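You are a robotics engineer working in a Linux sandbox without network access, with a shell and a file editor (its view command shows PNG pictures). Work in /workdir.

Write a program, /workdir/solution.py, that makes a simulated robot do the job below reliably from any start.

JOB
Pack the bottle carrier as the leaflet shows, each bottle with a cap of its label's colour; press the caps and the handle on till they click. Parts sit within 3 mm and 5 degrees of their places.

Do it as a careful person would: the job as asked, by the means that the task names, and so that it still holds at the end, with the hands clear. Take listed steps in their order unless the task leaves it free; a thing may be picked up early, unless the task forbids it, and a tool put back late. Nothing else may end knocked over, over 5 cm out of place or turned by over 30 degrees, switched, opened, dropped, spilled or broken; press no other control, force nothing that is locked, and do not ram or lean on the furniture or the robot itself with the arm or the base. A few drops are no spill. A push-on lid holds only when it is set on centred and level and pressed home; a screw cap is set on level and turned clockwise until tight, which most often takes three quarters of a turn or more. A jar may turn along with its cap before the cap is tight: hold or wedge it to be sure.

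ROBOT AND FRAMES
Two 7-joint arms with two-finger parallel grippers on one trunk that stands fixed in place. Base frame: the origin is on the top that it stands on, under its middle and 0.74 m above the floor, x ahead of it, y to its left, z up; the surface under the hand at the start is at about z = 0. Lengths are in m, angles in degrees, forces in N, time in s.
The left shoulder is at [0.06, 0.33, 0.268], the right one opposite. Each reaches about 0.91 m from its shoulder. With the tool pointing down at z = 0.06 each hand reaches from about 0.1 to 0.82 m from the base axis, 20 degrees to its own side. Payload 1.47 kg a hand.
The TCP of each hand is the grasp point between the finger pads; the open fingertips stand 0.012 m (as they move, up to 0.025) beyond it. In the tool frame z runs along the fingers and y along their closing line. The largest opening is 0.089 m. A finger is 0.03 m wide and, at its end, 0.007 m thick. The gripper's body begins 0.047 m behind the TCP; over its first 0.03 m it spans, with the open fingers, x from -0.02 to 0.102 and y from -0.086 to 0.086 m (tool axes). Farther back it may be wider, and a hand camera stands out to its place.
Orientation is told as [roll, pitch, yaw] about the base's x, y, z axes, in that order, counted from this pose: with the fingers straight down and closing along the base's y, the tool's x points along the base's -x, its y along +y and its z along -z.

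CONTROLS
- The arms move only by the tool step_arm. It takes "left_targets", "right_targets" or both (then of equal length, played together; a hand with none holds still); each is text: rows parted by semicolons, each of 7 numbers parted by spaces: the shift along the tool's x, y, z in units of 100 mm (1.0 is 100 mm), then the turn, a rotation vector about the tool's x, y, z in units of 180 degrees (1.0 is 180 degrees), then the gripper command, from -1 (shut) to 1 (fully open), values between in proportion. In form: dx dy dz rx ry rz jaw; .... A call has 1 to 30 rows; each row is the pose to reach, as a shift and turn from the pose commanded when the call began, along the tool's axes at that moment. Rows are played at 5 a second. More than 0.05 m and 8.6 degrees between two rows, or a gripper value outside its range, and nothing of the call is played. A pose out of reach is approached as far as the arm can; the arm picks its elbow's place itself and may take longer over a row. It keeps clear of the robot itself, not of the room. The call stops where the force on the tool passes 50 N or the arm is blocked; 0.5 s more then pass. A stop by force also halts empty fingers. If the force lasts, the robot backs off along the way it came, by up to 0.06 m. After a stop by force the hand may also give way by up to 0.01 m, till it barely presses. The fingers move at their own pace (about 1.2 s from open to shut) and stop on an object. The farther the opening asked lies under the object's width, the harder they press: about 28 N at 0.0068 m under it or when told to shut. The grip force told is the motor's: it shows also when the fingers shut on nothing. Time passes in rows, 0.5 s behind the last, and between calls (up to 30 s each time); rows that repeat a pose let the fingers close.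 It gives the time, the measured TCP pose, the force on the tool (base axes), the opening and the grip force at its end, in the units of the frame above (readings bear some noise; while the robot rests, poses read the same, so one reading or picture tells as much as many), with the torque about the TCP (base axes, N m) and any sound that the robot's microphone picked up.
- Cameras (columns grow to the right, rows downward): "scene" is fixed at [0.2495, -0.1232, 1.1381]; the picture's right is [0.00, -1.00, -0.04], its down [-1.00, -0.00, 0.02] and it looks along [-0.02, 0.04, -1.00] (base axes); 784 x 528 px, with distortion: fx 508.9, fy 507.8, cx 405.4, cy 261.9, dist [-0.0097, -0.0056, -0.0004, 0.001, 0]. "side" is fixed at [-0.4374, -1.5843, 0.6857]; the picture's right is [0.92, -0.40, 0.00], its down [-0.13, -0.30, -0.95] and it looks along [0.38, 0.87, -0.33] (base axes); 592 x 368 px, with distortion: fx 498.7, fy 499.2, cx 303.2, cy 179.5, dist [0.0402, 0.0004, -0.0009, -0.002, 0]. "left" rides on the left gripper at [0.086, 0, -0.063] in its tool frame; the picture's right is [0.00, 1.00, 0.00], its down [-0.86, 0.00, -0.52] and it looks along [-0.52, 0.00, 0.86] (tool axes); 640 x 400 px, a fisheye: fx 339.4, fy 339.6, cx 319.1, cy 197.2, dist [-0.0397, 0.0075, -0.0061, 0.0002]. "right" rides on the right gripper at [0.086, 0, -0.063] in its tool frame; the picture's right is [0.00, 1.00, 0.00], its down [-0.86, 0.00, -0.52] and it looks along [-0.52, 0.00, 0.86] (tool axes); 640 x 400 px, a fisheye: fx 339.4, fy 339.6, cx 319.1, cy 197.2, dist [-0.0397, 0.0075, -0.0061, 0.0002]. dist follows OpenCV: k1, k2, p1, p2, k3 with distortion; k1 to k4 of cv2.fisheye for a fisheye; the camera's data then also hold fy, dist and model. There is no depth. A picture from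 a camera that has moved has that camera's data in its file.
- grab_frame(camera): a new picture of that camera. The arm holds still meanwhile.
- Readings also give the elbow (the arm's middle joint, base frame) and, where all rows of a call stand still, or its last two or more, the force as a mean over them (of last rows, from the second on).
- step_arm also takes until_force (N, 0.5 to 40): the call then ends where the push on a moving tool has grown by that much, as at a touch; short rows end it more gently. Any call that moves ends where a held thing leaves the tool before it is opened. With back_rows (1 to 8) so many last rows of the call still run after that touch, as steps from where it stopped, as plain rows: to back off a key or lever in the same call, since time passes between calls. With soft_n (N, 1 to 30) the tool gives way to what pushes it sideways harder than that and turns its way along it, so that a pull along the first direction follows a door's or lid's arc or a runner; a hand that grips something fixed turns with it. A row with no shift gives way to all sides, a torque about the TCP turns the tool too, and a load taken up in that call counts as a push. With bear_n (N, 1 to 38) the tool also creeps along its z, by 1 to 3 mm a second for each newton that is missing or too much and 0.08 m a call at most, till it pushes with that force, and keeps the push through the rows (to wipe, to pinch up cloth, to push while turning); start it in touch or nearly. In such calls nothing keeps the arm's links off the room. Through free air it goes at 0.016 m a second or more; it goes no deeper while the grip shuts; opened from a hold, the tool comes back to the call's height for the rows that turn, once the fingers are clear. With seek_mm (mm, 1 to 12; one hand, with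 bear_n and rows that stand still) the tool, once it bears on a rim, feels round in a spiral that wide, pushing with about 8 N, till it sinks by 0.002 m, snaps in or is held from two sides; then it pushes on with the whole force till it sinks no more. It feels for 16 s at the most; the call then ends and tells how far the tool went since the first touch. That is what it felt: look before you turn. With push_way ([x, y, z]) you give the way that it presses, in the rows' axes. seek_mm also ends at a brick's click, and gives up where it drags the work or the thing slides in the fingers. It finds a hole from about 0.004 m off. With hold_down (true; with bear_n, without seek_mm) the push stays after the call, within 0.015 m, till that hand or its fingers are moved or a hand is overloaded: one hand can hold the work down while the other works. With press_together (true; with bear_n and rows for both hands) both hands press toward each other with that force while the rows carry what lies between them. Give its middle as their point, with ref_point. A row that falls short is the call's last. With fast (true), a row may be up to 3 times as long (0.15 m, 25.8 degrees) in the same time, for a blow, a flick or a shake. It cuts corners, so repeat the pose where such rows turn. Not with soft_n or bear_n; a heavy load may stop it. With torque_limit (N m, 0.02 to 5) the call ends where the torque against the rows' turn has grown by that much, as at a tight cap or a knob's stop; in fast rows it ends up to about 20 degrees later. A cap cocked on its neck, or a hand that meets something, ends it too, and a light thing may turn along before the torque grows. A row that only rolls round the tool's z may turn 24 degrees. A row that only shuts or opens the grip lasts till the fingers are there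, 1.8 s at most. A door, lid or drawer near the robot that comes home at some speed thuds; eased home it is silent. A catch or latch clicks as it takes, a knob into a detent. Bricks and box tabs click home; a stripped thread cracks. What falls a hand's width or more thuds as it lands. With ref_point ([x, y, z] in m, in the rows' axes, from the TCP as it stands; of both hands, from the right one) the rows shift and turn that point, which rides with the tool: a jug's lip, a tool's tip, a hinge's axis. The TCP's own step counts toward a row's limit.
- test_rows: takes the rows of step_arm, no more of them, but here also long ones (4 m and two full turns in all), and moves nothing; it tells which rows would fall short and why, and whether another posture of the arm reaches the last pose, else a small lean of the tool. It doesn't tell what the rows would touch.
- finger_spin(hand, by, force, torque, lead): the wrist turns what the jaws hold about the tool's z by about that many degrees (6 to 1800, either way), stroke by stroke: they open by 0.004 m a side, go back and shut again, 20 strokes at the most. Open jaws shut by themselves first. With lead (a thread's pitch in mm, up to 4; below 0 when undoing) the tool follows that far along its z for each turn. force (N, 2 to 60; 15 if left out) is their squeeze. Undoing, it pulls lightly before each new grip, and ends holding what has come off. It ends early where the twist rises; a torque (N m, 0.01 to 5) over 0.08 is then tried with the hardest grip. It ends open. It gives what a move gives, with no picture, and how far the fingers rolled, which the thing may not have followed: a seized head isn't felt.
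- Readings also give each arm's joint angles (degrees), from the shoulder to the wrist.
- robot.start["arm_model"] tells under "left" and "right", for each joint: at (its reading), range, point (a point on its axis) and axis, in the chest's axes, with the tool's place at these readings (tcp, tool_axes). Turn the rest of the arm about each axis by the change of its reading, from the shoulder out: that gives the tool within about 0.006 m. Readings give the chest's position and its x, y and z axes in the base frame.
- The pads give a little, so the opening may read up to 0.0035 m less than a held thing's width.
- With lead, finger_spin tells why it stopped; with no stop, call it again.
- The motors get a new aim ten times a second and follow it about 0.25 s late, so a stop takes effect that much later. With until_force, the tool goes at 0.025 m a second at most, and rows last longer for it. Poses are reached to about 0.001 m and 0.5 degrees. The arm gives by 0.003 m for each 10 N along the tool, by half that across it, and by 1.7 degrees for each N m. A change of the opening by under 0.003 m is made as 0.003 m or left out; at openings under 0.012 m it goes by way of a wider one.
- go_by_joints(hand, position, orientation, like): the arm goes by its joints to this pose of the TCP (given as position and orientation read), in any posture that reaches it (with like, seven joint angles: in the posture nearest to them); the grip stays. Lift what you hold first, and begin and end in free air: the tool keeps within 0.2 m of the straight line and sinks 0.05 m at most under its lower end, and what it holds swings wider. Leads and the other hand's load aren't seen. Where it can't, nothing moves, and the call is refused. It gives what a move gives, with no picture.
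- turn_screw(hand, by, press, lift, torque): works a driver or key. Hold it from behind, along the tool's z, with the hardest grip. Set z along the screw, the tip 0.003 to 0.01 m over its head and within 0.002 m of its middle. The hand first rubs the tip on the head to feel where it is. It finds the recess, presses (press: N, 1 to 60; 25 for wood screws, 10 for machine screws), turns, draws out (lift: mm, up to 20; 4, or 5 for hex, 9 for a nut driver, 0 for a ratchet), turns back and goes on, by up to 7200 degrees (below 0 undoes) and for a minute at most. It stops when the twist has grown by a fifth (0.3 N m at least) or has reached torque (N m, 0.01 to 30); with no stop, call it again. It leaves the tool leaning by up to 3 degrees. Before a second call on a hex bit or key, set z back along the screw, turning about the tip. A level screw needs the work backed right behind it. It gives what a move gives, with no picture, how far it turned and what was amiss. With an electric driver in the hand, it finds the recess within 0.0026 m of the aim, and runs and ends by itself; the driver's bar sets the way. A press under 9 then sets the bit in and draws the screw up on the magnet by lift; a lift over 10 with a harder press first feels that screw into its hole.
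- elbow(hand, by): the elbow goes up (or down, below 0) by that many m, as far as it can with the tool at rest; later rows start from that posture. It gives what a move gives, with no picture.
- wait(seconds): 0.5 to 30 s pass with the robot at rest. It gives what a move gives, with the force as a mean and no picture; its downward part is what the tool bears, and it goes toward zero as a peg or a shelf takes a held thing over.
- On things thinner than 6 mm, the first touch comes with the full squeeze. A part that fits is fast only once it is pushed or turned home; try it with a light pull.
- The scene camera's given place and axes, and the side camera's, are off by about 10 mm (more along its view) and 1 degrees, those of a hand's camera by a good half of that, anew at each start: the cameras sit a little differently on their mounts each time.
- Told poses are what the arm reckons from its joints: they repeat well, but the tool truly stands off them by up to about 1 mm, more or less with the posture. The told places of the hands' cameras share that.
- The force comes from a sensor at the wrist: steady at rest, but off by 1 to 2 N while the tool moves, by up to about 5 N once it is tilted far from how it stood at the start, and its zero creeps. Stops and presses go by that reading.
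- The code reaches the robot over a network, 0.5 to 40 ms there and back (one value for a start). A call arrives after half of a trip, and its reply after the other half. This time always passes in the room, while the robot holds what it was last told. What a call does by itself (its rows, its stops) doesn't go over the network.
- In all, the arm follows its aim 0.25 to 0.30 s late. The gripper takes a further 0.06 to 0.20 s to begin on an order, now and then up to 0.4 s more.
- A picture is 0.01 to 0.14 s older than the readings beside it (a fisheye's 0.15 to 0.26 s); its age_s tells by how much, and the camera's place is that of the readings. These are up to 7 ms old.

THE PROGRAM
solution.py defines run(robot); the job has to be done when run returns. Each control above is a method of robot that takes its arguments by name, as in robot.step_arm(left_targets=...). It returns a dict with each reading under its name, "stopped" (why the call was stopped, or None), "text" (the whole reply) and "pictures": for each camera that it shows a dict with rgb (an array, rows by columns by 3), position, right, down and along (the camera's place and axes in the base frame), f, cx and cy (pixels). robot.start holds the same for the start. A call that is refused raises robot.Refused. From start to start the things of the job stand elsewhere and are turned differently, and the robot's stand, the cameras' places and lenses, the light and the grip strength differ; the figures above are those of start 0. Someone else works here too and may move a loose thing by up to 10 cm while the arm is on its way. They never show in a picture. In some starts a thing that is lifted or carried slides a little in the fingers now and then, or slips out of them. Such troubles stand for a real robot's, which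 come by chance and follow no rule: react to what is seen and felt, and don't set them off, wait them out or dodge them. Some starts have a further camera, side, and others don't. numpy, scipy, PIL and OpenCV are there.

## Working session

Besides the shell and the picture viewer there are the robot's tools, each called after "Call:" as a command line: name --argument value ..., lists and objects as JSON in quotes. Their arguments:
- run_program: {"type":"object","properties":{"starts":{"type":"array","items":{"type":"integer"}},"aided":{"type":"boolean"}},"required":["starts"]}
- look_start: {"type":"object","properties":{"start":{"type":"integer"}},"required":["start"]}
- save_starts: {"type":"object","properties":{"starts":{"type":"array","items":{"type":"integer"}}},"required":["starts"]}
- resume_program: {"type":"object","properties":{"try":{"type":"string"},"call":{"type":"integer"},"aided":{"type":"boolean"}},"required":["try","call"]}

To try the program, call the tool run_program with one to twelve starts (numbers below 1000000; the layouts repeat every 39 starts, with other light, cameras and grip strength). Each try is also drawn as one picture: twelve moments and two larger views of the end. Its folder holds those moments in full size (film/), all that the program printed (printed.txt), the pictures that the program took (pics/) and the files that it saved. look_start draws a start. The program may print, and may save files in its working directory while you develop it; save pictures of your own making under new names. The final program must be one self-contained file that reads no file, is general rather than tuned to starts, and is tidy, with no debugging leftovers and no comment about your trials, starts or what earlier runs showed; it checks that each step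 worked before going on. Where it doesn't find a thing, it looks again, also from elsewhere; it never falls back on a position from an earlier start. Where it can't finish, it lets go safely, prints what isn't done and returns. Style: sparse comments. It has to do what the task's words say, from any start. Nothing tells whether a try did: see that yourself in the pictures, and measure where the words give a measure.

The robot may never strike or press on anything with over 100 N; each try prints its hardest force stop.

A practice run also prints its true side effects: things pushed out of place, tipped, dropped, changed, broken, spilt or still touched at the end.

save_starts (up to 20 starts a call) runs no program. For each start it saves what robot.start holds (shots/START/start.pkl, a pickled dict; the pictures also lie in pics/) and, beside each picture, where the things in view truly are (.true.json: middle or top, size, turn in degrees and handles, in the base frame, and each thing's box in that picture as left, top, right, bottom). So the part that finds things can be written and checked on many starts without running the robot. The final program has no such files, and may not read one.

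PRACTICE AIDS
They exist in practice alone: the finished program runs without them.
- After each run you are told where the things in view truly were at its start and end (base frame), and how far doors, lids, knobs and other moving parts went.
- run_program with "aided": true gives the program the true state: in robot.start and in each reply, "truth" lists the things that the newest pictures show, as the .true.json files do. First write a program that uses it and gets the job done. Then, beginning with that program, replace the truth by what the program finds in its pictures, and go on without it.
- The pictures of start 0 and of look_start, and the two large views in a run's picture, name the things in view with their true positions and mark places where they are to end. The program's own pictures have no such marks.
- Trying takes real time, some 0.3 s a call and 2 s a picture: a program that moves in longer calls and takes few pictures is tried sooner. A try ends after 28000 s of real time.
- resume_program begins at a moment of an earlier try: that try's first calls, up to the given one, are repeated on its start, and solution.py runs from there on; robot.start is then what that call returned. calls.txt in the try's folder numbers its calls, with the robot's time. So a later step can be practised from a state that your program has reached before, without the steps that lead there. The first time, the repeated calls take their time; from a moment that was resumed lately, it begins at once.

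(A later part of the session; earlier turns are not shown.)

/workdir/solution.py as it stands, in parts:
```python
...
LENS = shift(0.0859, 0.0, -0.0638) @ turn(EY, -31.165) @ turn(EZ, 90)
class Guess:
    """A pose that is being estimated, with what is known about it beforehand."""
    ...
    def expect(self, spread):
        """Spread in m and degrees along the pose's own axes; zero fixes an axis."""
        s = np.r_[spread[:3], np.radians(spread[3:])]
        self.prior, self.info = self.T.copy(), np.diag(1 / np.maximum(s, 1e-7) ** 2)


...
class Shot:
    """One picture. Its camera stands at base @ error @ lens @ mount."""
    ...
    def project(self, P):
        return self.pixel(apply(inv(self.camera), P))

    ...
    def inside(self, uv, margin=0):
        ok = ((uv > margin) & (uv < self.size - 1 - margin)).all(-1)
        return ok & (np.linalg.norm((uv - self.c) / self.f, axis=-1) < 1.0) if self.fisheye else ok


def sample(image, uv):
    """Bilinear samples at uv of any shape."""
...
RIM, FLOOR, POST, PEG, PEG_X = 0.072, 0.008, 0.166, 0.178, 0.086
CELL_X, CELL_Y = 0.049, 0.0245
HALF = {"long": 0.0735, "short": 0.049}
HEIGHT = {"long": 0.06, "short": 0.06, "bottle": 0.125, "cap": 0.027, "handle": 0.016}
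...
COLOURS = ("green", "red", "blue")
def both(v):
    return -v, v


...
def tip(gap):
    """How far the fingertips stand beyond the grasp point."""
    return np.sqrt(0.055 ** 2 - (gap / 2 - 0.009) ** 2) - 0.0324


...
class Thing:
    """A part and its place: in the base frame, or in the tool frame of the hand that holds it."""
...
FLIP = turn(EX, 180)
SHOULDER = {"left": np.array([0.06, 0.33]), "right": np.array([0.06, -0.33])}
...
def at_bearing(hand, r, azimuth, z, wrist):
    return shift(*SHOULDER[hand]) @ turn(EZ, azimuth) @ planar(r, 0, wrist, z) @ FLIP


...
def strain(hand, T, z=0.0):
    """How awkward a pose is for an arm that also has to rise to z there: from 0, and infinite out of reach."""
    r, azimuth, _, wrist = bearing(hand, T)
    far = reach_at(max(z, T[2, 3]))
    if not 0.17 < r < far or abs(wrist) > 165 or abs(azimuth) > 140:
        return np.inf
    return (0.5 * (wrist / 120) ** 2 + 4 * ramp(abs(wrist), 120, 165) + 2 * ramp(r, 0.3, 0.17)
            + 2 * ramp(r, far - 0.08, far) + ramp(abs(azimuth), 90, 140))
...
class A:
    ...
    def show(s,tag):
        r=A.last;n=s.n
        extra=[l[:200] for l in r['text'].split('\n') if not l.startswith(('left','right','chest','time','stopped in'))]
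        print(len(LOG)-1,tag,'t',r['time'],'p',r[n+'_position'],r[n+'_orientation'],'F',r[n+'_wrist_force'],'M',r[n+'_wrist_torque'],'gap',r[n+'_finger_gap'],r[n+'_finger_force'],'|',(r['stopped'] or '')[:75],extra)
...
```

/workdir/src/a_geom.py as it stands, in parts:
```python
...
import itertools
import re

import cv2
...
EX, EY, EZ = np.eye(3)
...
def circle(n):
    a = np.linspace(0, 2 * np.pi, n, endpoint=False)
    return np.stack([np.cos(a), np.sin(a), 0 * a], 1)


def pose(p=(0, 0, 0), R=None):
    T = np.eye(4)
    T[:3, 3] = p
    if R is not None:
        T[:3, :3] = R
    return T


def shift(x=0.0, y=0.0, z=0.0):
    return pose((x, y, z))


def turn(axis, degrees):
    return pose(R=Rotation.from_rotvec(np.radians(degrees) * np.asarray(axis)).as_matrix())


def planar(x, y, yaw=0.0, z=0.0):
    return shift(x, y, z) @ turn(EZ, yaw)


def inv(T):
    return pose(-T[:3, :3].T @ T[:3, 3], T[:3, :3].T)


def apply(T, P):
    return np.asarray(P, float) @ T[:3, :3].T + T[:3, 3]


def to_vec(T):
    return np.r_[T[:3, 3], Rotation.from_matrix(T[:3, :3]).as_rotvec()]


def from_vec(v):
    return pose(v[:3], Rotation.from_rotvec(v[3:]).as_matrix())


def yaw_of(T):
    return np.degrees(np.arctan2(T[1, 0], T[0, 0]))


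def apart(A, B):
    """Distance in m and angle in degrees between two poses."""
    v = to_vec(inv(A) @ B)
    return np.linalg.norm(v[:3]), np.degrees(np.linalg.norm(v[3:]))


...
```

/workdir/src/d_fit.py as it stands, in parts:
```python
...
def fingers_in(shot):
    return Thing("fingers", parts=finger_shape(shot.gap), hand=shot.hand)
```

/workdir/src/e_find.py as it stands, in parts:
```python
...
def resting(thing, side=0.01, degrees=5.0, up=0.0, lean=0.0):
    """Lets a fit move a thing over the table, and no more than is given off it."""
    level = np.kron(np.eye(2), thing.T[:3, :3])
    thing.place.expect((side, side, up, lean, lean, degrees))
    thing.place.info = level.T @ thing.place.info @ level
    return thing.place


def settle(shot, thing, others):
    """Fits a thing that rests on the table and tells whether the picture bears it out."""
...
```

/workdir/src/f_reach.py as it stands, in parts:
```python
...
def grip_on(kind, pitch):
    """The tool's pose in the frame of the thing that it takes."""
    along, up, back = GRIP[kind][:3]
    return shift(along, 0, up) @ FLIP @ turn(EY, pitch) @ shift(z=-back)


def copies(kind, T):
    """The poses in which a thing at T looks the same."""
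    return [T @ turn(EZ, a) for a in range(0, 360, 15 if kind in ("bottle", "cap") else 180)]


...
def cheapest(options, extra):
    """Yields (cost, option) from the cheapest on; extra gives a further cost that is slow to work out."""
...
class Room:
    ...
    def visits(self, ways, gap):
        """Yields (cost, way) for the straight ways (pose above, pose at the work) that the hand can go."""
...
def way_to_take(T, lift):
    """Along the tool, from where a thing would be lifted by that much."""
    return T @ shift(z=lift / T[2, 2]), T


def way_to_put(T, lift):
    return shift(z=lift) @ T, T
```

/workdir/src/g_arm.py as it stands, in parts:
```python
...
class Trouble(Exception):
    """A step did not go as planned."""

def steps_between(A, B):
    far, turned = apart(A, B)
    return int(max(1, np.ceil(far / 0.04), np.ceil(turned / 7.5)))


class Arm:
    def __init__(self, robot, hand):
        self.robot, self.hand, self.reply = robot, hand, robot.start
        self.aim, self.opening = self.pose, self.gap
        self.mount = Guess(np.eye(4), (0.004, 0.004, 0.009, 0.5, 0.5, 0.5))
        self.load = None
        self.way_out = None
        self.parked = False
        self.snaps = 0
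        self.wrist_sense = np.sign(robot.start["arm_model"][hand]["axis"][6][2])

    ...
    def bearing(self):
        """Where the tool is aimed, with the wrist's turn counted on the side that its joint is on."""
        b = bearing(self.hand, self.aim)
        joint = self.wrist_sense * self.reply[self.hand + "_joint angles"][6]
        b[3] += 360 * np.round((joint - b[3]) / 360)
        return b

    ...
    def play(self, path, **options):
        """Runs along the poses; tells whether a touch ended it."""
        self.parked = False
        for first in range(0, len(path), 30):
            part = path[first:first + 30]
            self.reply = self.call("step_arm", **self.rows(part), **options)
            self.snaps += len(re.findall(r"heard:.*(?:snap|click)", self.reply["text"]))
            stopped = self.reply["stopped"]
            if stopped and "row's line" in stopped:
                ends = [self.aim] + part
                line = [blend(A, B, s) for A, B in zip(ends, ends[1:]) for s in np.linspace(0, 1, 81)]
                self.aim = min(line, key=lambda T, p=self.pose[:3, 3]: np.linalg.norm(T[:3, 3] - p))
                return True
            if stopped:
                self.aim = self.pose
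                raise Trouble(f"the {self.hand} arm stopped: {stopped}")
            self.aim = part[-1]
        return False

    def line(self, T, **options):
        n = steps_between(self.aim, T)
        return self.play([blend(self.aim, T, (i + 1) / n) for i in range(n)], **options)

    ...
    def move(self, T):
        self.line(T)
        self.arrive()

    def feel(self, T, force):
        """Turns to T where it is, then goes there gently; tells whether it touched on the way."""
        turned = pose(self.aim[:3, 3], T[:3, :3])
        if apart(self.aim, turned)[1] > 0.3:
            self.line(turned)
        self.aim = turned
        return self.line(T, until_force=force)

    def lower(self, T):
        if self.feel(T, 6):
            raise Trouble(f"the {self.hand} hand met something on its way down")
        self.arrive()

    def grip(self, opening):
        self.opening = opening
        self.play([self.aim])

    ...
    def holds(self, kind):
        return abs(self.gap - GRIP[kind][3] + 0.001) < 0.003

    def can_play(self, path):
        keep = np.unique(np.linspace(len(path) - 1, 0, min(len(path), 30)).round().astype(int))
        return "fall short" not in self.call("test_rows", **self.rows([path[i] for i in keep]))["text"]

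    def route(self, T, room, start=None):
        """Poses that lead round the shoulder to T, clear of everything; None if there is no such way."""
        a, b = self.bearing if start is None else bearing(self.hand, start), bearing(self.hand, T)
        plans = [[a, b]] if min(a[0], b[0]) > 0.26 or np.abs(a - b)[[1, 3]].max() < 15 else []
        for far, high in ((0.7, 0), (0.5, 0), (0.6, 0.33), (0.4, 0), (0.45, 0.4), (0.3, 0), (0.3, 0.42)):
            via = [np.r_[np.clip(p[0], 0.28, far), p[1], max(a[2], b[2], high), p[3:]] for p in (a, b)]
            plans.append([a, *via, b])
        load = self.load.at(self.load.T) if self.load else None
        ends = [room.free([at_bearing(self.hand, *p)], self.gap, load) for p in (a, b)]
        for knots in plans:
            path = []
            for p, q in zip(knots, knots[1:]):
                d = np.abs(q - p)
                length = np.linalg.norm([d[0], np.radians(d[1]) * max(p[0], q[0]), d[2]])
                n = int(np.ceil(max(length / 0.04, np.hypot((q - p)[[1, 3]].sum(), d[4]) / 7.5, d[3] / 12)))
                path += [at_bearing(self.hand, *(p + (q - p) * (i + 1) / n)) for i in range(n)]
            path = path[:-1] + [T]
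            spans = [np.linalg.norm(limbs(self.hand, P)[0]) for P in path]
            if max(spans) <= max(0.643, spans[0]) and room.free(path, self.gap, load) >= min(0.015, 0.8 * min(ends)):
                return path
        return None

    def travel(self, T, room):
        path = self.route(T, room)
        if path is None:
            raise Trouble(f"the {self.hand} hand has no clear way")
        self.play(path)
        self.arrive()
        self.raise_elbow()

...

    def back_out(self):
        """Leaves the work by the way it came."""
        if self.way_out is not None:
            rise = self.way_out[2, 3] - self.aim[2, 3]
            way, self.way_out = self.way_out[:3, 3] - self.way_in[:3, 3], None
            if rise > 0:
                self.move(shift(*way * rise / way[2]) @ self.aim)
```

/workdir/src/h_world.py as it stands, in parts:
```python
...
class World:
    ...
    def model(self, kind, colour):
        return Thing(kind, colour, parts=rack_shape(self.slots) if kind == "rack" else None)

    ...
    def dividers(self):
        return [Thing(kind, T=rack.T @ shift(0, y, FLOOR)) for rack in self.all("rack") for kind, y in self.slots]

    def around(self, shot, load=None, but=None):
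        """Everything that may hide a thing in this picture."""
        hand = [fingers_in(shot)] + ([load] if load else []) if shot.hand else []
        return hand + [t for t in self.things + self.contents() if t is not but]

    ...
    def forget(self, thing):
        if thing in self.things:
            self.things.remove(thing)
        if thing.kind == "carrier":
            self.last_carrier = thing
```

```bash
cd /workdir && python - <<'E'
p='src/g_arm.py';s=open(p).read()
s=s.replace('''def steps_between(A, B):
    far, turned = apart(A, B)
    return int(max(1, np.ceil(far / 0.04), np.ceil(turned / 7.5)))


''','')
s=s.replace('''    def line(self, T, **options):
        n = steps_between(self.aim, T)
''','''    def line(self, T, step=0.04, **options):
        far, turned = apart(self.aim, T)
        n = int(max(1, np.ceil(far / step), np.ceil(turned / 7.5)))
''')
s=s.replace('''    def feel(self, T, force):''','''    def feel(self, T, force, step=0.04):''').replace("return self.line(T, until_force=force)","return self.line(T, step, until_force=force)")
s=s.replace('''        self.way_out = None
        self.parked''','''        self.way = None
        self.parked''')
a=s.index('    def back_out(')
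s=s[:a]+'''    def back_out(self):
        """Leaves the work by the way it came."""
        if self.way:
            (top, low), self.way = self.way, None
            rise = top[2, 3] - self.aim[2, 3]
            if rise > 0.002:
                self.move(shift(*(top - low)[:3, 3] * rise / (top - low)[2, 3]) @ self.aim)
'''
s=s.replace('''        load = self.load.at(self.load.T) if self.load else None
''','').replace("self.gap, load)","self.gap, self.load)")
s=s.replace('''self.snaps += len(re.findall(r"heard:.*(?:snap|click)", self.reply["text"]))''','''self.snaps += any(sound in str(self.reply.get("heard")) for sound in ("snap", "click"))''')
open(p,'w').write(s)
p='src/a_geom.py';s=open(p).read()
open(p,'w').write(s.replace("import re\n",""))
E
cat > src/i_survey.py <<'E'


# ---------------------------------------------------------------- looking round

def seat_camera(shot):
    """Finds how a hand's camera sits from the outline of the fingers."""
    tried = []
    for offset in [side + z * EZ for z in (0, 0.014, -0.012) for side in [0 * EZ, *0.007 * circle(6)]]:
        shot.mount.T = shift(*offset)
        tried.append((fit([(shot, fingers_in(shot), [])], [shot.mount], (20, 10, 5, 2.5))[0][0], shot.mount.T))
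        if tried[-1][0] > 0.75:
            break
    shot.mount.T = max(tried, key=lambda t: t[0])[1]


def viewpoints(point, height):
    """Tool poses from whose camera, at that height, the point is in plain view; each with its pitch."""
    for yaw, pitch in itertools.product(range(0, 360, 20), (0, 20, 35)):
        R = (turn(EZ, yaw) @ FLIP @ turn(EY, pitch))[:3, :3]
        ray = R @ (-0.34, 0, 0.94)
        yield pose(point + ray * (height - point[2]) / ray[2] - R @ LENS[:3, 3], R), pitch


def colour_order(shot, leaflet, others):
    """The colours of the leaflet's view from above, left to right; None unless they are plain to see."""
    sheet = leaflet.at(leaflet.T)
    if not settle(shot, sheet, others):
        return None
    spots = np.array([[(x, y, 0) + 0.005 * d for y in (0.026, 0.07) for d in circle(4)] for x in (0.077, 0.107, 0.137)])
    uv = shot.project(apply(sheet.T, spots))
    votes = np.array([(sample(shot.looks[colour], uv) * shot.inside(uv)).mean(1) for colour in COLOURS])
    order = tuple(COLOURS[i] for i in votes.argmax(0))
    return order if len(set(order)) == 3 and votes.max(0).min() > 0.7 else None


class Survey:
    """The two arms and what they know of the table."""

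    def __init__(self, robot):
        self.robot, self.world = robot, World()
        self.arms = {hand: Arm(robot, hand) for hand in HANDS}
        self.order = None
        self.checked = []

    def look(self, arm):
        shot = arm.look()
        self.checked += self.world.see(shot, arm.load)
        for leaflet in self.world.all("leaflet"):
            self.order = self.order or colour_order(shot, leaflet, [fingers_in(shot)])
        return shot

    def look_from_above(self):
        picture = self.arms["left"].call("grab_frame", camera="scene")["pictures"]["scene"]
        self.world.see(Shot(picture, Guess(np.eye(4), (0,) * 6)))

    def park(self, arm):
        if arm.parked:
            return
        arm.back_out()
        room, side = self.world.room(arm.hand), np.sign(SHOULDER[arm.hand][1])
        for azimuth in (70, 45, 95, 20, 0, -20):
            T = at_bearing(arm.hand, 0.4, side * azimuth, 0.36)
            if room.free([T], arm.gap, arm.load) >= 0.03 and arm.route(T, room):
                arm.travel(T, room)
                break
        arm.parked = True

    def make_room_for(self, arm):
        for other in self.arms.values():
            if other is not arm:
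                self.park(other)

    def view(self, point, height, hands=HANDS, wrist=None):
        """Takes a hand's camera to where it sees the point; gives the picture, or None."""
        rooms = {hand: self.world.room(hand) for hand in hands}
        options = [(strain(hand, T) + pitch / 25 + 0.5 * self.arms[hand].parked
                    + (0 if wrist is None else abs(bearing(hand, T)[3] - wrist) / 15), (self.arms[hand], T))
                   for hand in hands for T, pitch in viewpoints(point, height)]
        clear = cheapest(options, lambda o: 0 if rooms[o[0].hand].free([o[1]], o[0].gap, o[0].load) > 0.02 else np.inf)
        for _, (arm, T) in itertools.islice(clear, 4):
            self.make_room_for(arm)
            path = arm.route(T, rooms[arm.hand])
            if path and arm.can_play(path):
                arm.travel(T, rooms[arm.hand])
                return self.look(arm)
        return None

    def calibrate(self, arm):
        """Refines how the camera sits, from pictures of the carrier and the fingers taken from several sides."""
        shots = []
        for wrist, height, opening in 2 * ((-100, 0.36, 0.0888), (-30, 0.29, 0.0888), (40, 0.36, 0.03), (110, 0.29, 0.06)):
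            carrier, arm.opening = self.need("carrier")[0], opening
            before, self.checked = carrier.T, [t for t in self.checked if t is not carrier]
            shot = self.view(apply(carrier.T, (0, 0, 0.05)), height, [arm.hand], wrist)
            if apart(carrier.T, before)[0] > 0.015:
                shots = []
            if shot and carrier in self.checked:
                shots.append(shot)
            if len(shots) == 4:
                break
        if len(shots) > 1:
            views = [(shot, carrier, self.world.around(shot, but=carrier)) for shot in shots]
            views += [(shot, fingers_in(shot), []) for shot in shots]
            free = [arm.mount, resting(carrier, up=0.0007)]
            fit(views, free, (12, 7, 4))
            fit(views, free + [shot.error for shot in shots], (3, 2.5))
            carrier.place.T = planar(*carrier.T[:2, 3], yaw_of(carrier.T))

    def need(self, kind, colour=None):
        """The things of a kind; searches the table while none is known."""
        world = self.world
        if not world.all(kind, colour):
            for arm in self.arms.values():
                self.park(arm)
            self.look_from_above()
        for r, azimuth, hand in itertools.product((0.3, 0.62), (-45, 10, 65, -100), HANDS):
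            if not world.all(kind, colour):
                point = at_bearing(hand, r, azimuth * np.sign(SHOULDER[hand][1]), 0)[:3, 3]
                self.view(point, 0.42, [hand])
        if not world.all(kind, colour):
            raise Trouble(f"no {Thing(kind, colour)} was found")
        return world.all(kind, colour)

    def prepare(self):
        for arm in self.arms.values():
            seat_camera(arm.look())
            self.look(arm)
        self.look_from_above()
        for arm in self.arms.values():
            self.park(arm)
        self.look_from_above()
        self.need("leaflet")
        for arm in self.arms.values():
            self.calibrate(arm)
            for thing in list(self.world.things):
                nearest = min(HANDS, key=lambda hand: bearing(hand, thing.T)[0])
                if nearest == arm.hand and thing not in self.checked and thing.kind != "leaflet":
                    self.view(thing.T[:3, 3], 0.42)
        leaflet = self.world.one("leaflet")
        if not self.order:
            self.view(apply(leaflet.T, (0.1, 0.05, 0)), 0.4)
        carrier = self.need("carrier")[0]
        carrier.place.T = max(copies("carrier", carrier.T), key=lambda T: T[:3, 0] @ leaflet.T[:3, 0])
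E
cat > src/j_job.py <<'E'


# ---------------------------------------------------------------- the job

CAP_SEAT, HANDLE_SEAT = 0.1024, 0.1677
ENTRY = {"long": RIM - FLOOR, "short": RIM - FLOOR, "bottle": RIM - FLOOR, "cap": 0.125 - CAP_SEAT,
         "handle": PEG - HANDLE_SEAT}  # how far above its seat a part first meets the carrier
LET_GO = {"long": 0.032, "short": 0.005}
SIDEWAYS = 0.0005 * np.array([0, 1, -1, 0, 2, -2, 1, -1, 3, -3, 4, -4])
SPIRAL = np.r_[[0 * EZ], 0.001 * circle(4), 0.002 * circle(8)]


def steps_for(order):
    """Each part with its seat in the carrier's frame, in the leaflet's order."""
    cells = [(colour, shift(CELL_X * (i - 1), y, FLOOR)) for i, colour in enumerate(order) for y in both(CELL_Y)]
    return ([Thing("long", T=shift(z=FLOOR))] + [Thing("short", T=planar(x, 0, 90, FLOOR)) for x in both(CELL_Y)]
            + [Thing("bottle", colour, T) for colour, T in cells]
            + [Thing("cap", colour, T @ shift(z=CAP_SEAT)) for colour, T in cells]
            + [Thing("handle", T=shift(z=HANDLE_SEAT))])


def measure(shot, thing, others, side, degrees):
    """The place of a thing in a close picture, which has to show it about where it is expected."""
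    trial = thing.at(thing.T)
    share, length = fit([(shot, trial, others)], [resting(trial, side, degrees, 0.0006, 0.05)], (10, 5, 2.5))[0]
    if share < 0.3 or length < 15:
        raise Trouble(f"the {thing} is not where it was")
    return trial.T


class Job(Survey):
    def ways_to_put(self, room, kind, seat, G):
        low = shift(z=LET_GO.get(kind, 0)) @ seat
        ways = [way_to_put(F @ G, OVER - low[2, 3]) for F in copies(kind, low)]
        return room.visits(ways, GRIP[kind][3] + 0.008)

    def choose_grip(self, things, step):
        """Yields an arm, a thing, the pitch and the way to take it so that it can be put in its seat."""
        kind, seat, ways = step.kind, self.world.one("carrier").T @ step.T, {}
        room = functools.cache(self.world.room)

        @functools.cache
        def putting(hand, pitch):
            return next(self.ways_to_put(room(hand), kind, seat, grip_on(kind, pitch)), (np.inf,))[0]

        def taking(option):
            hand, thing, pitch = option
            if not np.isfinite(putting(hand, pitch)):
                return np.inf
            G, lift = grip_on(kind, pitch), OVER - thing.T[2, 3]
            found = room(hand, thing).visits([way_to_take(F @ G, lift) for F in copies(kind, thing.T)], GRIP[kind][4])
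            cost, first = next(found, (np.inf, None))
            ways[option] = itertools.chain([first], (way for _, way in itertools.islice(found, 1)))
            return cost + putting(hand, pitch)

        options = [(abs(pitch) / 20 + 0.3 * self.arms[hand].parked, (hand, thing, pitch))
                   for hand in HANDS for thing in things for pitch in PITCHES]
        for _, option in cheapest(options, taking):
            for way in ways[option]:
                yield self.arms[option[0]], option[1], option[2], way

    def supply(self, step):
        if step.kind in HALF:
            self.need("rack")
            return [t for t in self.world.dividers() if t.kind == step.kind]
        return self.need(step.kind, step.colour)

    def go_over(self, step):
        """Brings a hand over a part for this step; gives the arm, the part and the tool's pose on it."""
        world = self.world
        for _ in range(4):
            self.need("carrier")
            for arm, thing, pitch, way in itertools.islice(self.choose_grip(self.supply(step), step), 16):
                self.make_room_for(arm)
                room, arm.opening = world.room(arm.hand), GRIP[step.kind][4]
                path = arm.route(way[0], room)
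                if path and arm.can_play(path + [way[1]]):
                    break
            else:
                raise Trouble(f"no hand can take the {step}")
            arm.travel(way[0], room)
            before, self.checked = thing.T, []
            G = inv(before) @ way[1]
            self.look(arm)
            source = world.one("rack") if step.kind in HALF else thing
            if source not in self.checked:
                world.forget(source)
                continue
            thing = min(self.supply(step), key=lambda t: apart(t.T, before)[0])
            grasp = min((F @ G for F in copies(step.kind, thing.T)), key=lambda T: apart(T, way[1])[1])
            way = way_to_take(grasp, OVER - thing.T[2, 3])
            if apart(thing.T, before)[0] < 0.02 and next(world.room(arm.hand, thing).visits([way], arm.opening), None):
                arm.way = way
                return arm, thing.at(grasp @ inv(grip_on(step.kind, pitch))), grip_on(step.kind, pitch), source
        raise Trouble(f"the {step} was not found where it was looked for")

    def take(self, step):
        world, kind = self.world, step.kind
        arm, thing, G, source = self.go_over(step)
        arm.move(arm.way[0])
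        arm.lower(thing.T @ G @ shift(z=-0.04))
        shot = arm.look()
        others = world.around(shot, but=source) + [t for t in world.dividers() if apart(t.T, thing.T)[0] > 0.02]
        T = measure(shot, thing, others, 0.003, 2 * (kind not in ("bottle", "cap")))
        arm.move(T @ G @ shift(z=-0.025))
        arm.lower(T @ G)
        arm.grip(0)
        if not arm.holds(kind):
            arm.grip(GRIP[kind][4])
            raise Trouble(f"the fingers did not close on the {step}")
        held = inv(G) @ from_vec(to_vec(G @ inv(arm.pose) @ T) * (1, 0, 1, 0, 1, 0))
        arm.load, arm.taken_from = Thing(kind, step.colour, held, hand=arm.hand), T
        try:
            arm.back_out()
        finally:
            self.check_grip(arm)
        if kind in HALF:
            world.slots.remove(min(world.slots, key=lambda slot: abs(slot[1] - apply(inv(source.T), T[:3, 3])[1])))
            world.things[world.things.index(source)] = world.model("rack", None).at(source.T)
        else:
            world.forget(source)
        world.due[source.kind, source.colour] -= kind not in HALF
        return arm

    def check_grip(self, arm):
        if not arm.holds(arm.load.kind):
            load, arm.load = arm.load, None
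            raise Trouble(f"the {load} left the fingers")

    def check_load(self, arm, shot):
        """Measures how the part lies in the fingers."""
        self.check_grip(arm)
        load = arm.load
        load.place.expect((0.002, 0.0004, 0.001, 0.3, 1.5, 0.1))
        share, _ = fit([(shot, load, [fingers_in(shot)])], [load.place], (8, 4, 2.5))[0]
        return share

    def go_to_seat(self, arm, step):
        """Brings the part close over its seat; gives the seat as the hand's camera measures it there."""
        world, kind = self.world, step.kind
        self.check_load(arm, arm.look())
        for _ in range(4):
            carrier = self.need("carrier")[0]
            room, before = world.room(arm.hand), carrier.T
            self.make_room_for(arm)
            for _, way in itertools.islice(self.ways_to_put(room, kind, before @ step.T, inv(arm.load.T)), 6):
                path = arm.route(way[0], room)
                if path and arm.can_play(path + [way[1]]):
                    break
            else:
                raise Trouble(f"the {step} cannot be brought to its seat")
            arm.travel(way[0], room)
            local = min(copies(kind, step.T), key=lambda F: apart(before @ F, way[1] @ arm.load.T)[1])
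            self.checked = []
            shot = arm.look()
            self.check_load(arm, shot)
            self.checked += world.see(shot, arm.load)
            if carrier not in self.checked:
                world.forget(carrier)
            elif apart(carrier.T, before)[0] < 0.012:
                break
        else:
            raise Trouble("the carrier was not found where it was looked for")
        arm.way = way
        over = shift(z=ENTRY[kind] + (0.025 if kind == "cap" else 0.008)) @ carrier.T @ local @ inv(arm.load.T)
        arm.move(pose((*over[:2, 3], arm.aim[2, 3]), over[:3, :3]))
        arm.lower(over)
        shot = arm.look()
        self.check_grip(arm)
        C = measure(shot, carrier, world.around(shot, arm.load, carrier), 0.0012, 0.4)
        carrier.place.T = planar(*C[:2, 3], yaw_of(C))
        if kind == "cap":
            bottle = Thing("bottle", step.colour, C @ local @ shift(z=-CAP_SEAT))
            bottle.parts = bottle.parts[-1:]
            return measure(shot, bottle, [fingers_in(shot), arm.load], 0.0015, 0) @ shift(z=CAP_SEAT)
        return C @ local

    def height(self, arm, seat, point=(0, 0, 0)):
        """How far a point of the load is above the level of its seat."""
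        return apply(inv(seat) @ arm.pose @ arm.load.T, point)[2]

    def aim_load(self, arm, L, point):
        """Brings the load to the pose L, till that point of it is as near sideways as the arm gets."""
        T = L @ inv(arm.load.T)
        for _ in range(3):
            arm.line(T)
            miss = apply(inv(L) @ arm.pose @ arm.load.T, point) - point
            if abs(miss[1]) < 0.0003:
                break
            T = shift(*L[:3, 1] * -miss[1]) @ T

    def slot_in(self, arm, seat):
        """Sets one corner of a divider in its groove, then the other, and lowers it."""
        kind, held = arm.load.kind, inv(arm.load.T)
        near, far, rim = HALF[kind] * EX, -HALF[kind] * EX, ENTRY[kind]
        tilt = np.degrees(0.003 / HALF[kind])

        def corner_at(x, y, z, pitch, yaw=0.0):
            return seat @ shift(HALF[kind] + x, y, rim + z) @ turn(EZ, yaw) @ turn(EY, pitch) @ shift(-HALF[kind])

        for y in SIDEWAYS:
            self.aim_load(arm, corner_at(-0.0008, y, 0.002, tilt), near)
            free = arm.wrench
            arm.line(shift(z=-0.0055) @ arm.aim)
            self.note("near", y, arm, seat, near, free)
            if (arm.wrench - free)[2] < 1.5:
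                break
            arm.line(shift(z=0.0055) @ arm.aim)
        else:
            raise Trouble(f"the {arm.load} did not find its groove")
        y = apply(inv(seat) @ arm.pose @ arm.load.T, near)[1]
        for side in SIDEWAYS * 1.6:
            yaw = np.degrees((y - side) / 2 / HALF[kind])
            arm.line(corner_at(0.0005, y, -0.004, tilt, yaw) @ held)
            free = arm.wrench
            arm.line(shift(z=-0.005) @ arm.aim)
            self.note("far", side, arm, seat, far, free)
            if abs((arm.wrench - free)[3:] @ seat[:3, 1]) < 0.05:
                break
        else:
            raise Trouble(f"the {arm.load} did not find its second groove")
        arm.line(corner_at(0, y, -0.008, 0, yaw) @ held)
        low = corner_at(0, y, LET_GO[kind] - rim, 0, yaw)
        for offset in SPIRAL * 0.7:
            arm.line(shift(*offset) @ pose((*(low @ held)[:2, 3], arm.aim[2, 3]), arm.aim[:3, :3]))
            touched = arm.feel(shift(*offset) @ low @ held, 4, 0.003)
            self.note("down", offset[0], arm, seat, 0 * EX, free)
            if not touched:
                return
            arm.line(shift(z=0.002) @ arm.aim)
        raise Trouble(f"the {arm.load} sticks")

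    def push_in(self, arm, seat):
        """Feels for the opening, and lowers the part till it rests within reach of its seat."""
        kind, held = arm.load.kind, inv(arm.load.T)
        for offset in SPIRAL:
            here = shift(*offset) @ seat
            arm.line(shift(z=ENTRY[kind] + 0.003) @ here @ held)
            free = arm.wrench
            if not arm.feel(shift(z=ENTRY[kind] - 0.007) @ here @ held, 3.5, 0.0015):
                arm.feel(shift(z=-0.003) @ here @ held, 5, 0.004)
            self.note("push", offset[0], arm, seat, 0 * EX, free)
            if self.height(arm, seat) < 0.005:
                return
            arm.line(pose((*arm.aim[:2, 3], (shift(z=ENTRY[kind] + 0.003) @ here @ held)[2, 3]), arm.aim[:3, :3]))
        raise Trouble(f"the {arm.load} did not go in")

    def note(self, *a):
        pass

    def let_go(self, arm):
        arm.grip(GRIP[arm.load.kind][3] + 0.008)
        arm.load = None
        arm.back_out()

    def press(self, arm, point, force):
        """Presses on a point of the carrier's frame with the fingertips; gives how far above it they stopped."""
        world = self.world
        at, room = apply(world.one("carrier").T, point), world.room(arm.hand)
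        arm.opening, ways = 0.0, []
        for yaw, pitch in itertools.product(range(0, 360, 15), (0, -15, 15, 30)):
            T = planar(*at[:2], yaw, at[2] + 0.006) @ FLIP @ turn(EY, pitch) @ shift(-0.013 * np.sign(-pitch), 0, -tip(0))
            ways.append(way_to_put(T, OVER - at[2] + 0.01))
        for _, way in itertools.islice(room.visits(ways, 0.0), 6):
            path = arm.route(way[0], room)
            if path and arm.can_play(path + [way[1]]):
                break
        else:
            raise Trouble("the fingertips cannot get there")
        arm.travel(way[0], room)
        arm.grip(0)
        arm.way = way
        arm.feel(way[1], force, 0.01) or arm.feel(shift(z=-0.012 - 0.0007 * force) @ way[1], force, 0.0015)
        height = arm.pose[2, 3] - way[1][2, 3] + 0.006
        arm.back_out()
        return height

    def pack(self, step):
        kind = step.kind
        arm = next((arm for arm in self.arms.values() if arm.load), None) or self.take(step)
        seat = self.go_to_seat(arm, step)
        snaps = arm.snaps
        self.slot_in(arm, seat) if kind in HALF else self.push_in(arm, seat)
        if kind in ("cap", "handle") and arm.snaps == snaps:
            arm.feel(shift(z=-0.014) @ arm.aim, 17, 0.001)
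        self.world.packed.append(step)
        self.let_go(arm)
        if kind in HALF:
            self.note("height", self.press(arm, apply(step.T, (0.012, 0, HEIGHT[kind])), 8), arm)
        elif kind != "bottle" and arm.snaps == snaps:
            self.note("height", self.press(arm, apply(step.T, (0, 0, HEIGHT[kind])), 38), arm)

    def work(self):
        self.prepare()
        for step in steps_for(self.order or COLOURS):
            for _ in range(3):
                try:
                    self.pack(step)
                    break
                except Trouble as trouble:
                    print(f"{step}: {trouble}")
                    for arm in self.arms.values():
                        arm.back_out()
            else:
                return
        for arm in self.arms.values():
            self.park(arm)


def run(robot):
    Job(robot).work()
E
cat > src/z_dev.py <<'E'


# ---- development only
import pickle, time, traceback, os
np.set_printoptions(suppress=True, precision=2, linewidth=220)
DEV = dict(n=0, t=0, job=None, pics=0, cpu=time.process_time())
def pv(T): v = to_vec(T); return np.r_[v[:3] * 1e3, np.degrees(v[3:])].round(2)
def say(*a): print(f"[{DEV['n']} t{DEV['t']:.0f} p{DEV['pics']}]", *a, flush=True)
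_call = Arm.call
def call(self, control, **k):
    r = _call(self, control, **k); DEV['n'] += 1; DEV['t'] = r.get('time', DEV['t'])
    if r.get('heard'): say('   heard', r['heard'])
    if control == 'test_rows' and 'short' in r['text']: say('   test_rows', r['text'][:150])
    if control == 'elbow': say('   elbow', self.hand, k['by'], r[self.hand + '_elbow'])
    if control == 'grab_frame': DEV['pics'] += 1; DEV['pic'] = r['pictures'][k['camera']]
    return r
Arm.call = call
_look = Arm.look
def look(self):
    s = _look(self); j = DEV['job']; s.n = DEV['pics']; w = j.world
    ok, jpg = cv2.imencode('.png', DEV['pic']['rgb'][..., ::-1])
    pickle.dump(dict(pic={**DEV['pic'], 'rgb': None}, png=jpg, hand=self.hand, tool=s.base, gap=s.gap, mount=self.mount.T, slots=list(w.slots), due=dict(w.due),
                     things=[(t.kind, t.colour, t.T) for t in w.things], packed=[(t.kind, t.colour, t.T) for t in w.packed],
                     load=self.load and (self.load.kind, self.load.colour, self.load.T)), open(f"s{s.n:03d}.pkl", 'wb'))
    return s
Arm.look = look
def wrap(cls, name, show):
    f = getattr(cls, name) if cls else globals()[name]
    def g(*a, **k):
        r = f(*a, **k); m = show(r, *a)
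        if m: say(name, *m)
        return r
    setattr(cls, name, g) if cls else globals().__setitem__(name, g)
def brief(t): return f"{(t.colour or '')[:1]}{t.kind[:3]}({t.T[0,3]*1e3:.0f},{t.T[1,3]*1e3:.0f})"
_see = World.see
def see(self, shot, load=None):
    old = {id(t): (t, t.T) for t in self.things}; r = _see(self, shot, load)
    m = ['+' + brief(t) for t in self.things if id(t) not in old] + ['-' + brief(t) for t, _ in old.values() if t not in self.things]
    m += ['~' + brief(t) + '%.0f' % (1e3 * apart(t.T, T)[0]) for t, T in old.values() if apart(t.T, T)[0] > 0.008]
    if m: say('see', shot.hand, *m)
    return r
World.see = see
wrap(Survey, 'calibrate', lambda r, s, arm: (arm.hand, pv(arm.mount.T), pv(s.world.one('carrier').T)))
wrap(Survey, 'prepare', lambda r, s: (s.order, *[brief(t) for t in s.world.things]))
wrap(Job, 'go_over', lambda r, s, step: ('=====', str(step), r[0].hand, brief(r[1]), bearing(r[0].hand, r[0].way[1])))
wrap(Job, 'check_load', lambda r, s, arm, shot: (round(r, 2), pv(arm.load.T @ FLIP), arm.gap))
wrap(Job, 'go_to_seat', lambda r, s, arm, step: (bearing(arm.hand, arm.aim),))
wrap(None, 'measure', lambda r, shot, thing, *a: (str(thing), pv(inv(thing.T) @ r)))
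def note(self, what, x, arm, seat=None, point=None, free=None):
    if seat is None: return say('  ', what, round(x * 1e3, 1))
    w = arm.wrench - free; R = seat[:3, :3]
    say('  ', what, round(x * 1e3, 1), 'at', (apply(inv(seat) @ arm.pose @ arm.load.T, point) - point) * 1e3, 'rot', pv(inv(seat) @ arm.pose @ arm.load.T)[3:], 'F', w[:3] @ R, 'M', w[3:] @ R)
Job.note = note
_init = Survey.__init__
def init(self, robot): _init(self, robot); DEV['job'] = self
Survey.__init__ = init
_run = run
def run(robot):
    try: _run(robot)
    except Exception: traceback.print_exc(file=__import__('sys').stdout)
    say('end cpu', round(time.process_time() - DEV['cpu']))
E
cat > build.sh <<'E'
#!/bin/bash
cd /workdir
if [ "$1" = final ]; then cat src/[a-y]_*.py > solution.py; else cat src/[a-z]_*.py > solution.py; fi
python -m py_compile solution.py && python -m pyflakes solution.py 2>/dev/null | head; wc -l solution.py
E
chmod +x build.sh; ./build.sh
```

```text
1611 solution.py
```

Call:
run_program --starts '[13]'

```text
start 13: the program ran to its end; ended at 300 s after 192 calls; force stops 0; side effects: none; picture: runs/017_start13/film.png
truly, at the start (base frame, m): wooden bottle carrier middle [0.279, -0.111, 0.089], turned -97.0 degrees; long divider middle [0.456, -0.262, 0.038], turned -83.0 degrees; short divider middle [0.377, -0.272, 0.038], turned -83.0 degrees; short divider middle [0.416, -0.267, 0.038], turned -83.0 degrees; oil bottle middle [0.402, 0.033, 0.063], turned 147.0 degrees; oil bottle middle [0.365, 0.121, 0.063], turned -161.0 degrees; vinegar bottle middle [0.262, 0.224, 0.063], turned -3.0 degrees; vinegar bottle middle [0.267, 0.151, 0.063], turned -83.0 degrees; must bottle middle [0.165, 0.319, 0.063], turned -21.0 degrees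; must bottle middle [0.236, 0.382, 0.063], turned -105.0 degrees; green bottle cap middle [0.196, 0.029, 0.014], turned -19.0 degrees; green bottle cap middle [0.225, 0.096, 0.014], turned -103.0 degrees; red bottle cap middle [0.088, -0.191, 0.014], turned -109.0 degrees; red bottle cap middle [0.242, -0.277, 0.014], turned -89.0 degrees; blue bottle cap middle [0.217, -0.44, 0.014], turned 51.0 degrees; blue bottle cap middle [0.159, -0.189, 0.014], turned 106.0 degrees
truly, at the end (base frame, m): wooden bottle carrier middle [0.279, -0.111, 0.089], turned -97.0 degrees; long divider middle [0.279, -0.111, 0.038], turned -97.0 degrees; short divider middle [0.282, -0.086, 0.038], turned 173.0 degrees; short divider middle [0.277, -0.135, 0.038], turned 173.0 degrees; oil bottle middle [0.402, 0.033, 0.063], turned 147.0 degrees; oil bottle middle [0.365, 0.121, 0.063], turned -161.0 degrees; vinegar bottle middle [0.262, 0.224, 0.063], turned -3.0 degrees; vinegar bottle middle [0.267, 0.151, 0.063], turned -83.0 degrees; must bottle middle [0.165, 0.319, 0.063], turned -21.0 degrees; must bottle middle [0.236, 0.382, 0.063], turned -105.0 degrees; green bottle cap middle [0.196, 0.029, 0.014], turned -19.0 degrees; green bottle cap middle [0.225, 0.096, 0.014], turned -103.0 degrees; red bottle cap middle [0.088, -0.191, 0.014], turned -109.0 degrees; red bottle cap middle [0.242, -0.277, 0.014], turned -89.0 degrees; blue bottle cap middle [0.217, -0.44, 0.014], turned 51.0 degrees; blue bottle cap middle [0.159, -0.189, 0.014], turned 106.0 degrees
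.23   0.08  81.43 -20.  ]
[97 t156 p24] measure short divider [-1.1   0.95 -0.15  0.02  0.   -0.31]
[102 t161 p25] check_load 0.72 [-6.81  0.21 77.51 -0.27 20.68  0.02] 0.0047
[105 t165 p26] check_load 0.48 [-6.89  0.12 77.21 -0.38 20.54  0.06] 0.0047
[108 t171 p27] measure carrier [0.91 0.99 0.07 0.02 0.01 0.66]
[108 t171 p27] go_to_seat [  0.35  43.17   0.15 -50.78 -20.54]
[111 t174 p27]    near 0.0 at [-2.11 -0.39 61.1 ] rot [-0.03  3.58  0.  ] F [ 0.38  0.15 -0.  ] M [-0.01  0.05  0.01]
[113 t175 p27]    far 0.0 at [-0.01 -0.45 61.36] rot [-0.12  3.48  0.04] F [-0.25 -0.43  0.3 ] M [ 0.06 -0.04 -0.03]
[116 t181 p27]    down 0.0 at [-0.64  0.25  5.47] rot [-0.11  0.08 -0.16] F [-0.42 -0.66  0.2 ] M [ 0.02 -0.03 -0.  ]
[124 t196 p27]    height 3.1
[127 t202 p27]    elbow right 0.06777260815252584 [0.0812, -0.3688, 0.562]
[128 t202 p28] go_over ===== short divider right sho(414,-267) [  0.36  14.92   0.08  82.26 -20.  ]
[131 t210 p29] measure short divider [-0.39 -0.51 -0.18 -0.   -0.    0.13]
[136 t215 p30] check_load 0.69 [-4.91  0.05 76.52 -0.07 20.67 -0.03] 0.0047
[139 t219 p31] check_load 0.49 [-5.1  -0.16 76.48  0.05 20.53 -0.02] 0.0047
[142 t226 p32] measure carrier [-0.74  1.01  0.06  0.01  0.    0.4 ]
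[142 t226 p32] go_to_seat [  0.31  37.72   0.15 -45.06 -20.53]
[144 t227 p32]    near 0.0 at [-1.95  0.21 60.61] rot [-0.13  3.28 -0.08] F [ 0.02 -0.2  -0.4 ] M [-0.03  0.05  0.02]
[146 t229 p32]    far 0.0 at [-0.06  0.18 60.72] rot [-0.04  3.28 -0.02] F [ 1.25  0.45 -0.  ] M [-0.1  -0.08  0.02]
[148 t230 p32]    far 0.8 at [-0.29  0.79 60.17] rot [-0.12  3.38 -0.38] F [-0.41  0.05  0.3 ] M [ 0.09 -0.01 -0.04]
[151 t236 p32]    down 0.0 at [-1.09  0.69  4.74] rot [-0.23  0.08 -0.45] F [-0.43  0.25  1.6 ] M [ 0.1   0.15 -0.09]
[159 t251 p32]    height 3.1
[162 t254 p33] go_over ===== green bottle right gbot(401,34) [ 0.5  46.84  0.12 -1.78  0.  ]
[165 t262 p34] measure green bottle [-1.11 -0.71  0.12 -0.   -0.    0.  ]
green bottle: the fingers did not close on the green bottle
[173 t269 p35] go_over ===== green bottle right gbot(402,34) [ 0.5  46.76  0.12 -1.71  0.  ]
[176 t278 p36] measure green bottle [-0.7  -0.67  0.16  0.   -0.    0.  ]
green bottle: the fingers did not close on the green bottle
[184 t285 p37] go_over ===== green bottle right gbot(402,33) [ 0.5  46.77  0.12 -1.7   0.  ]
[187 t293 p38] measure green bottle [-0.39  0.02  0.01  0.    0.    0.  ]
green bottle: the fingers did not close on the green bottle
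[192 t300 p38] end cpu 17
```

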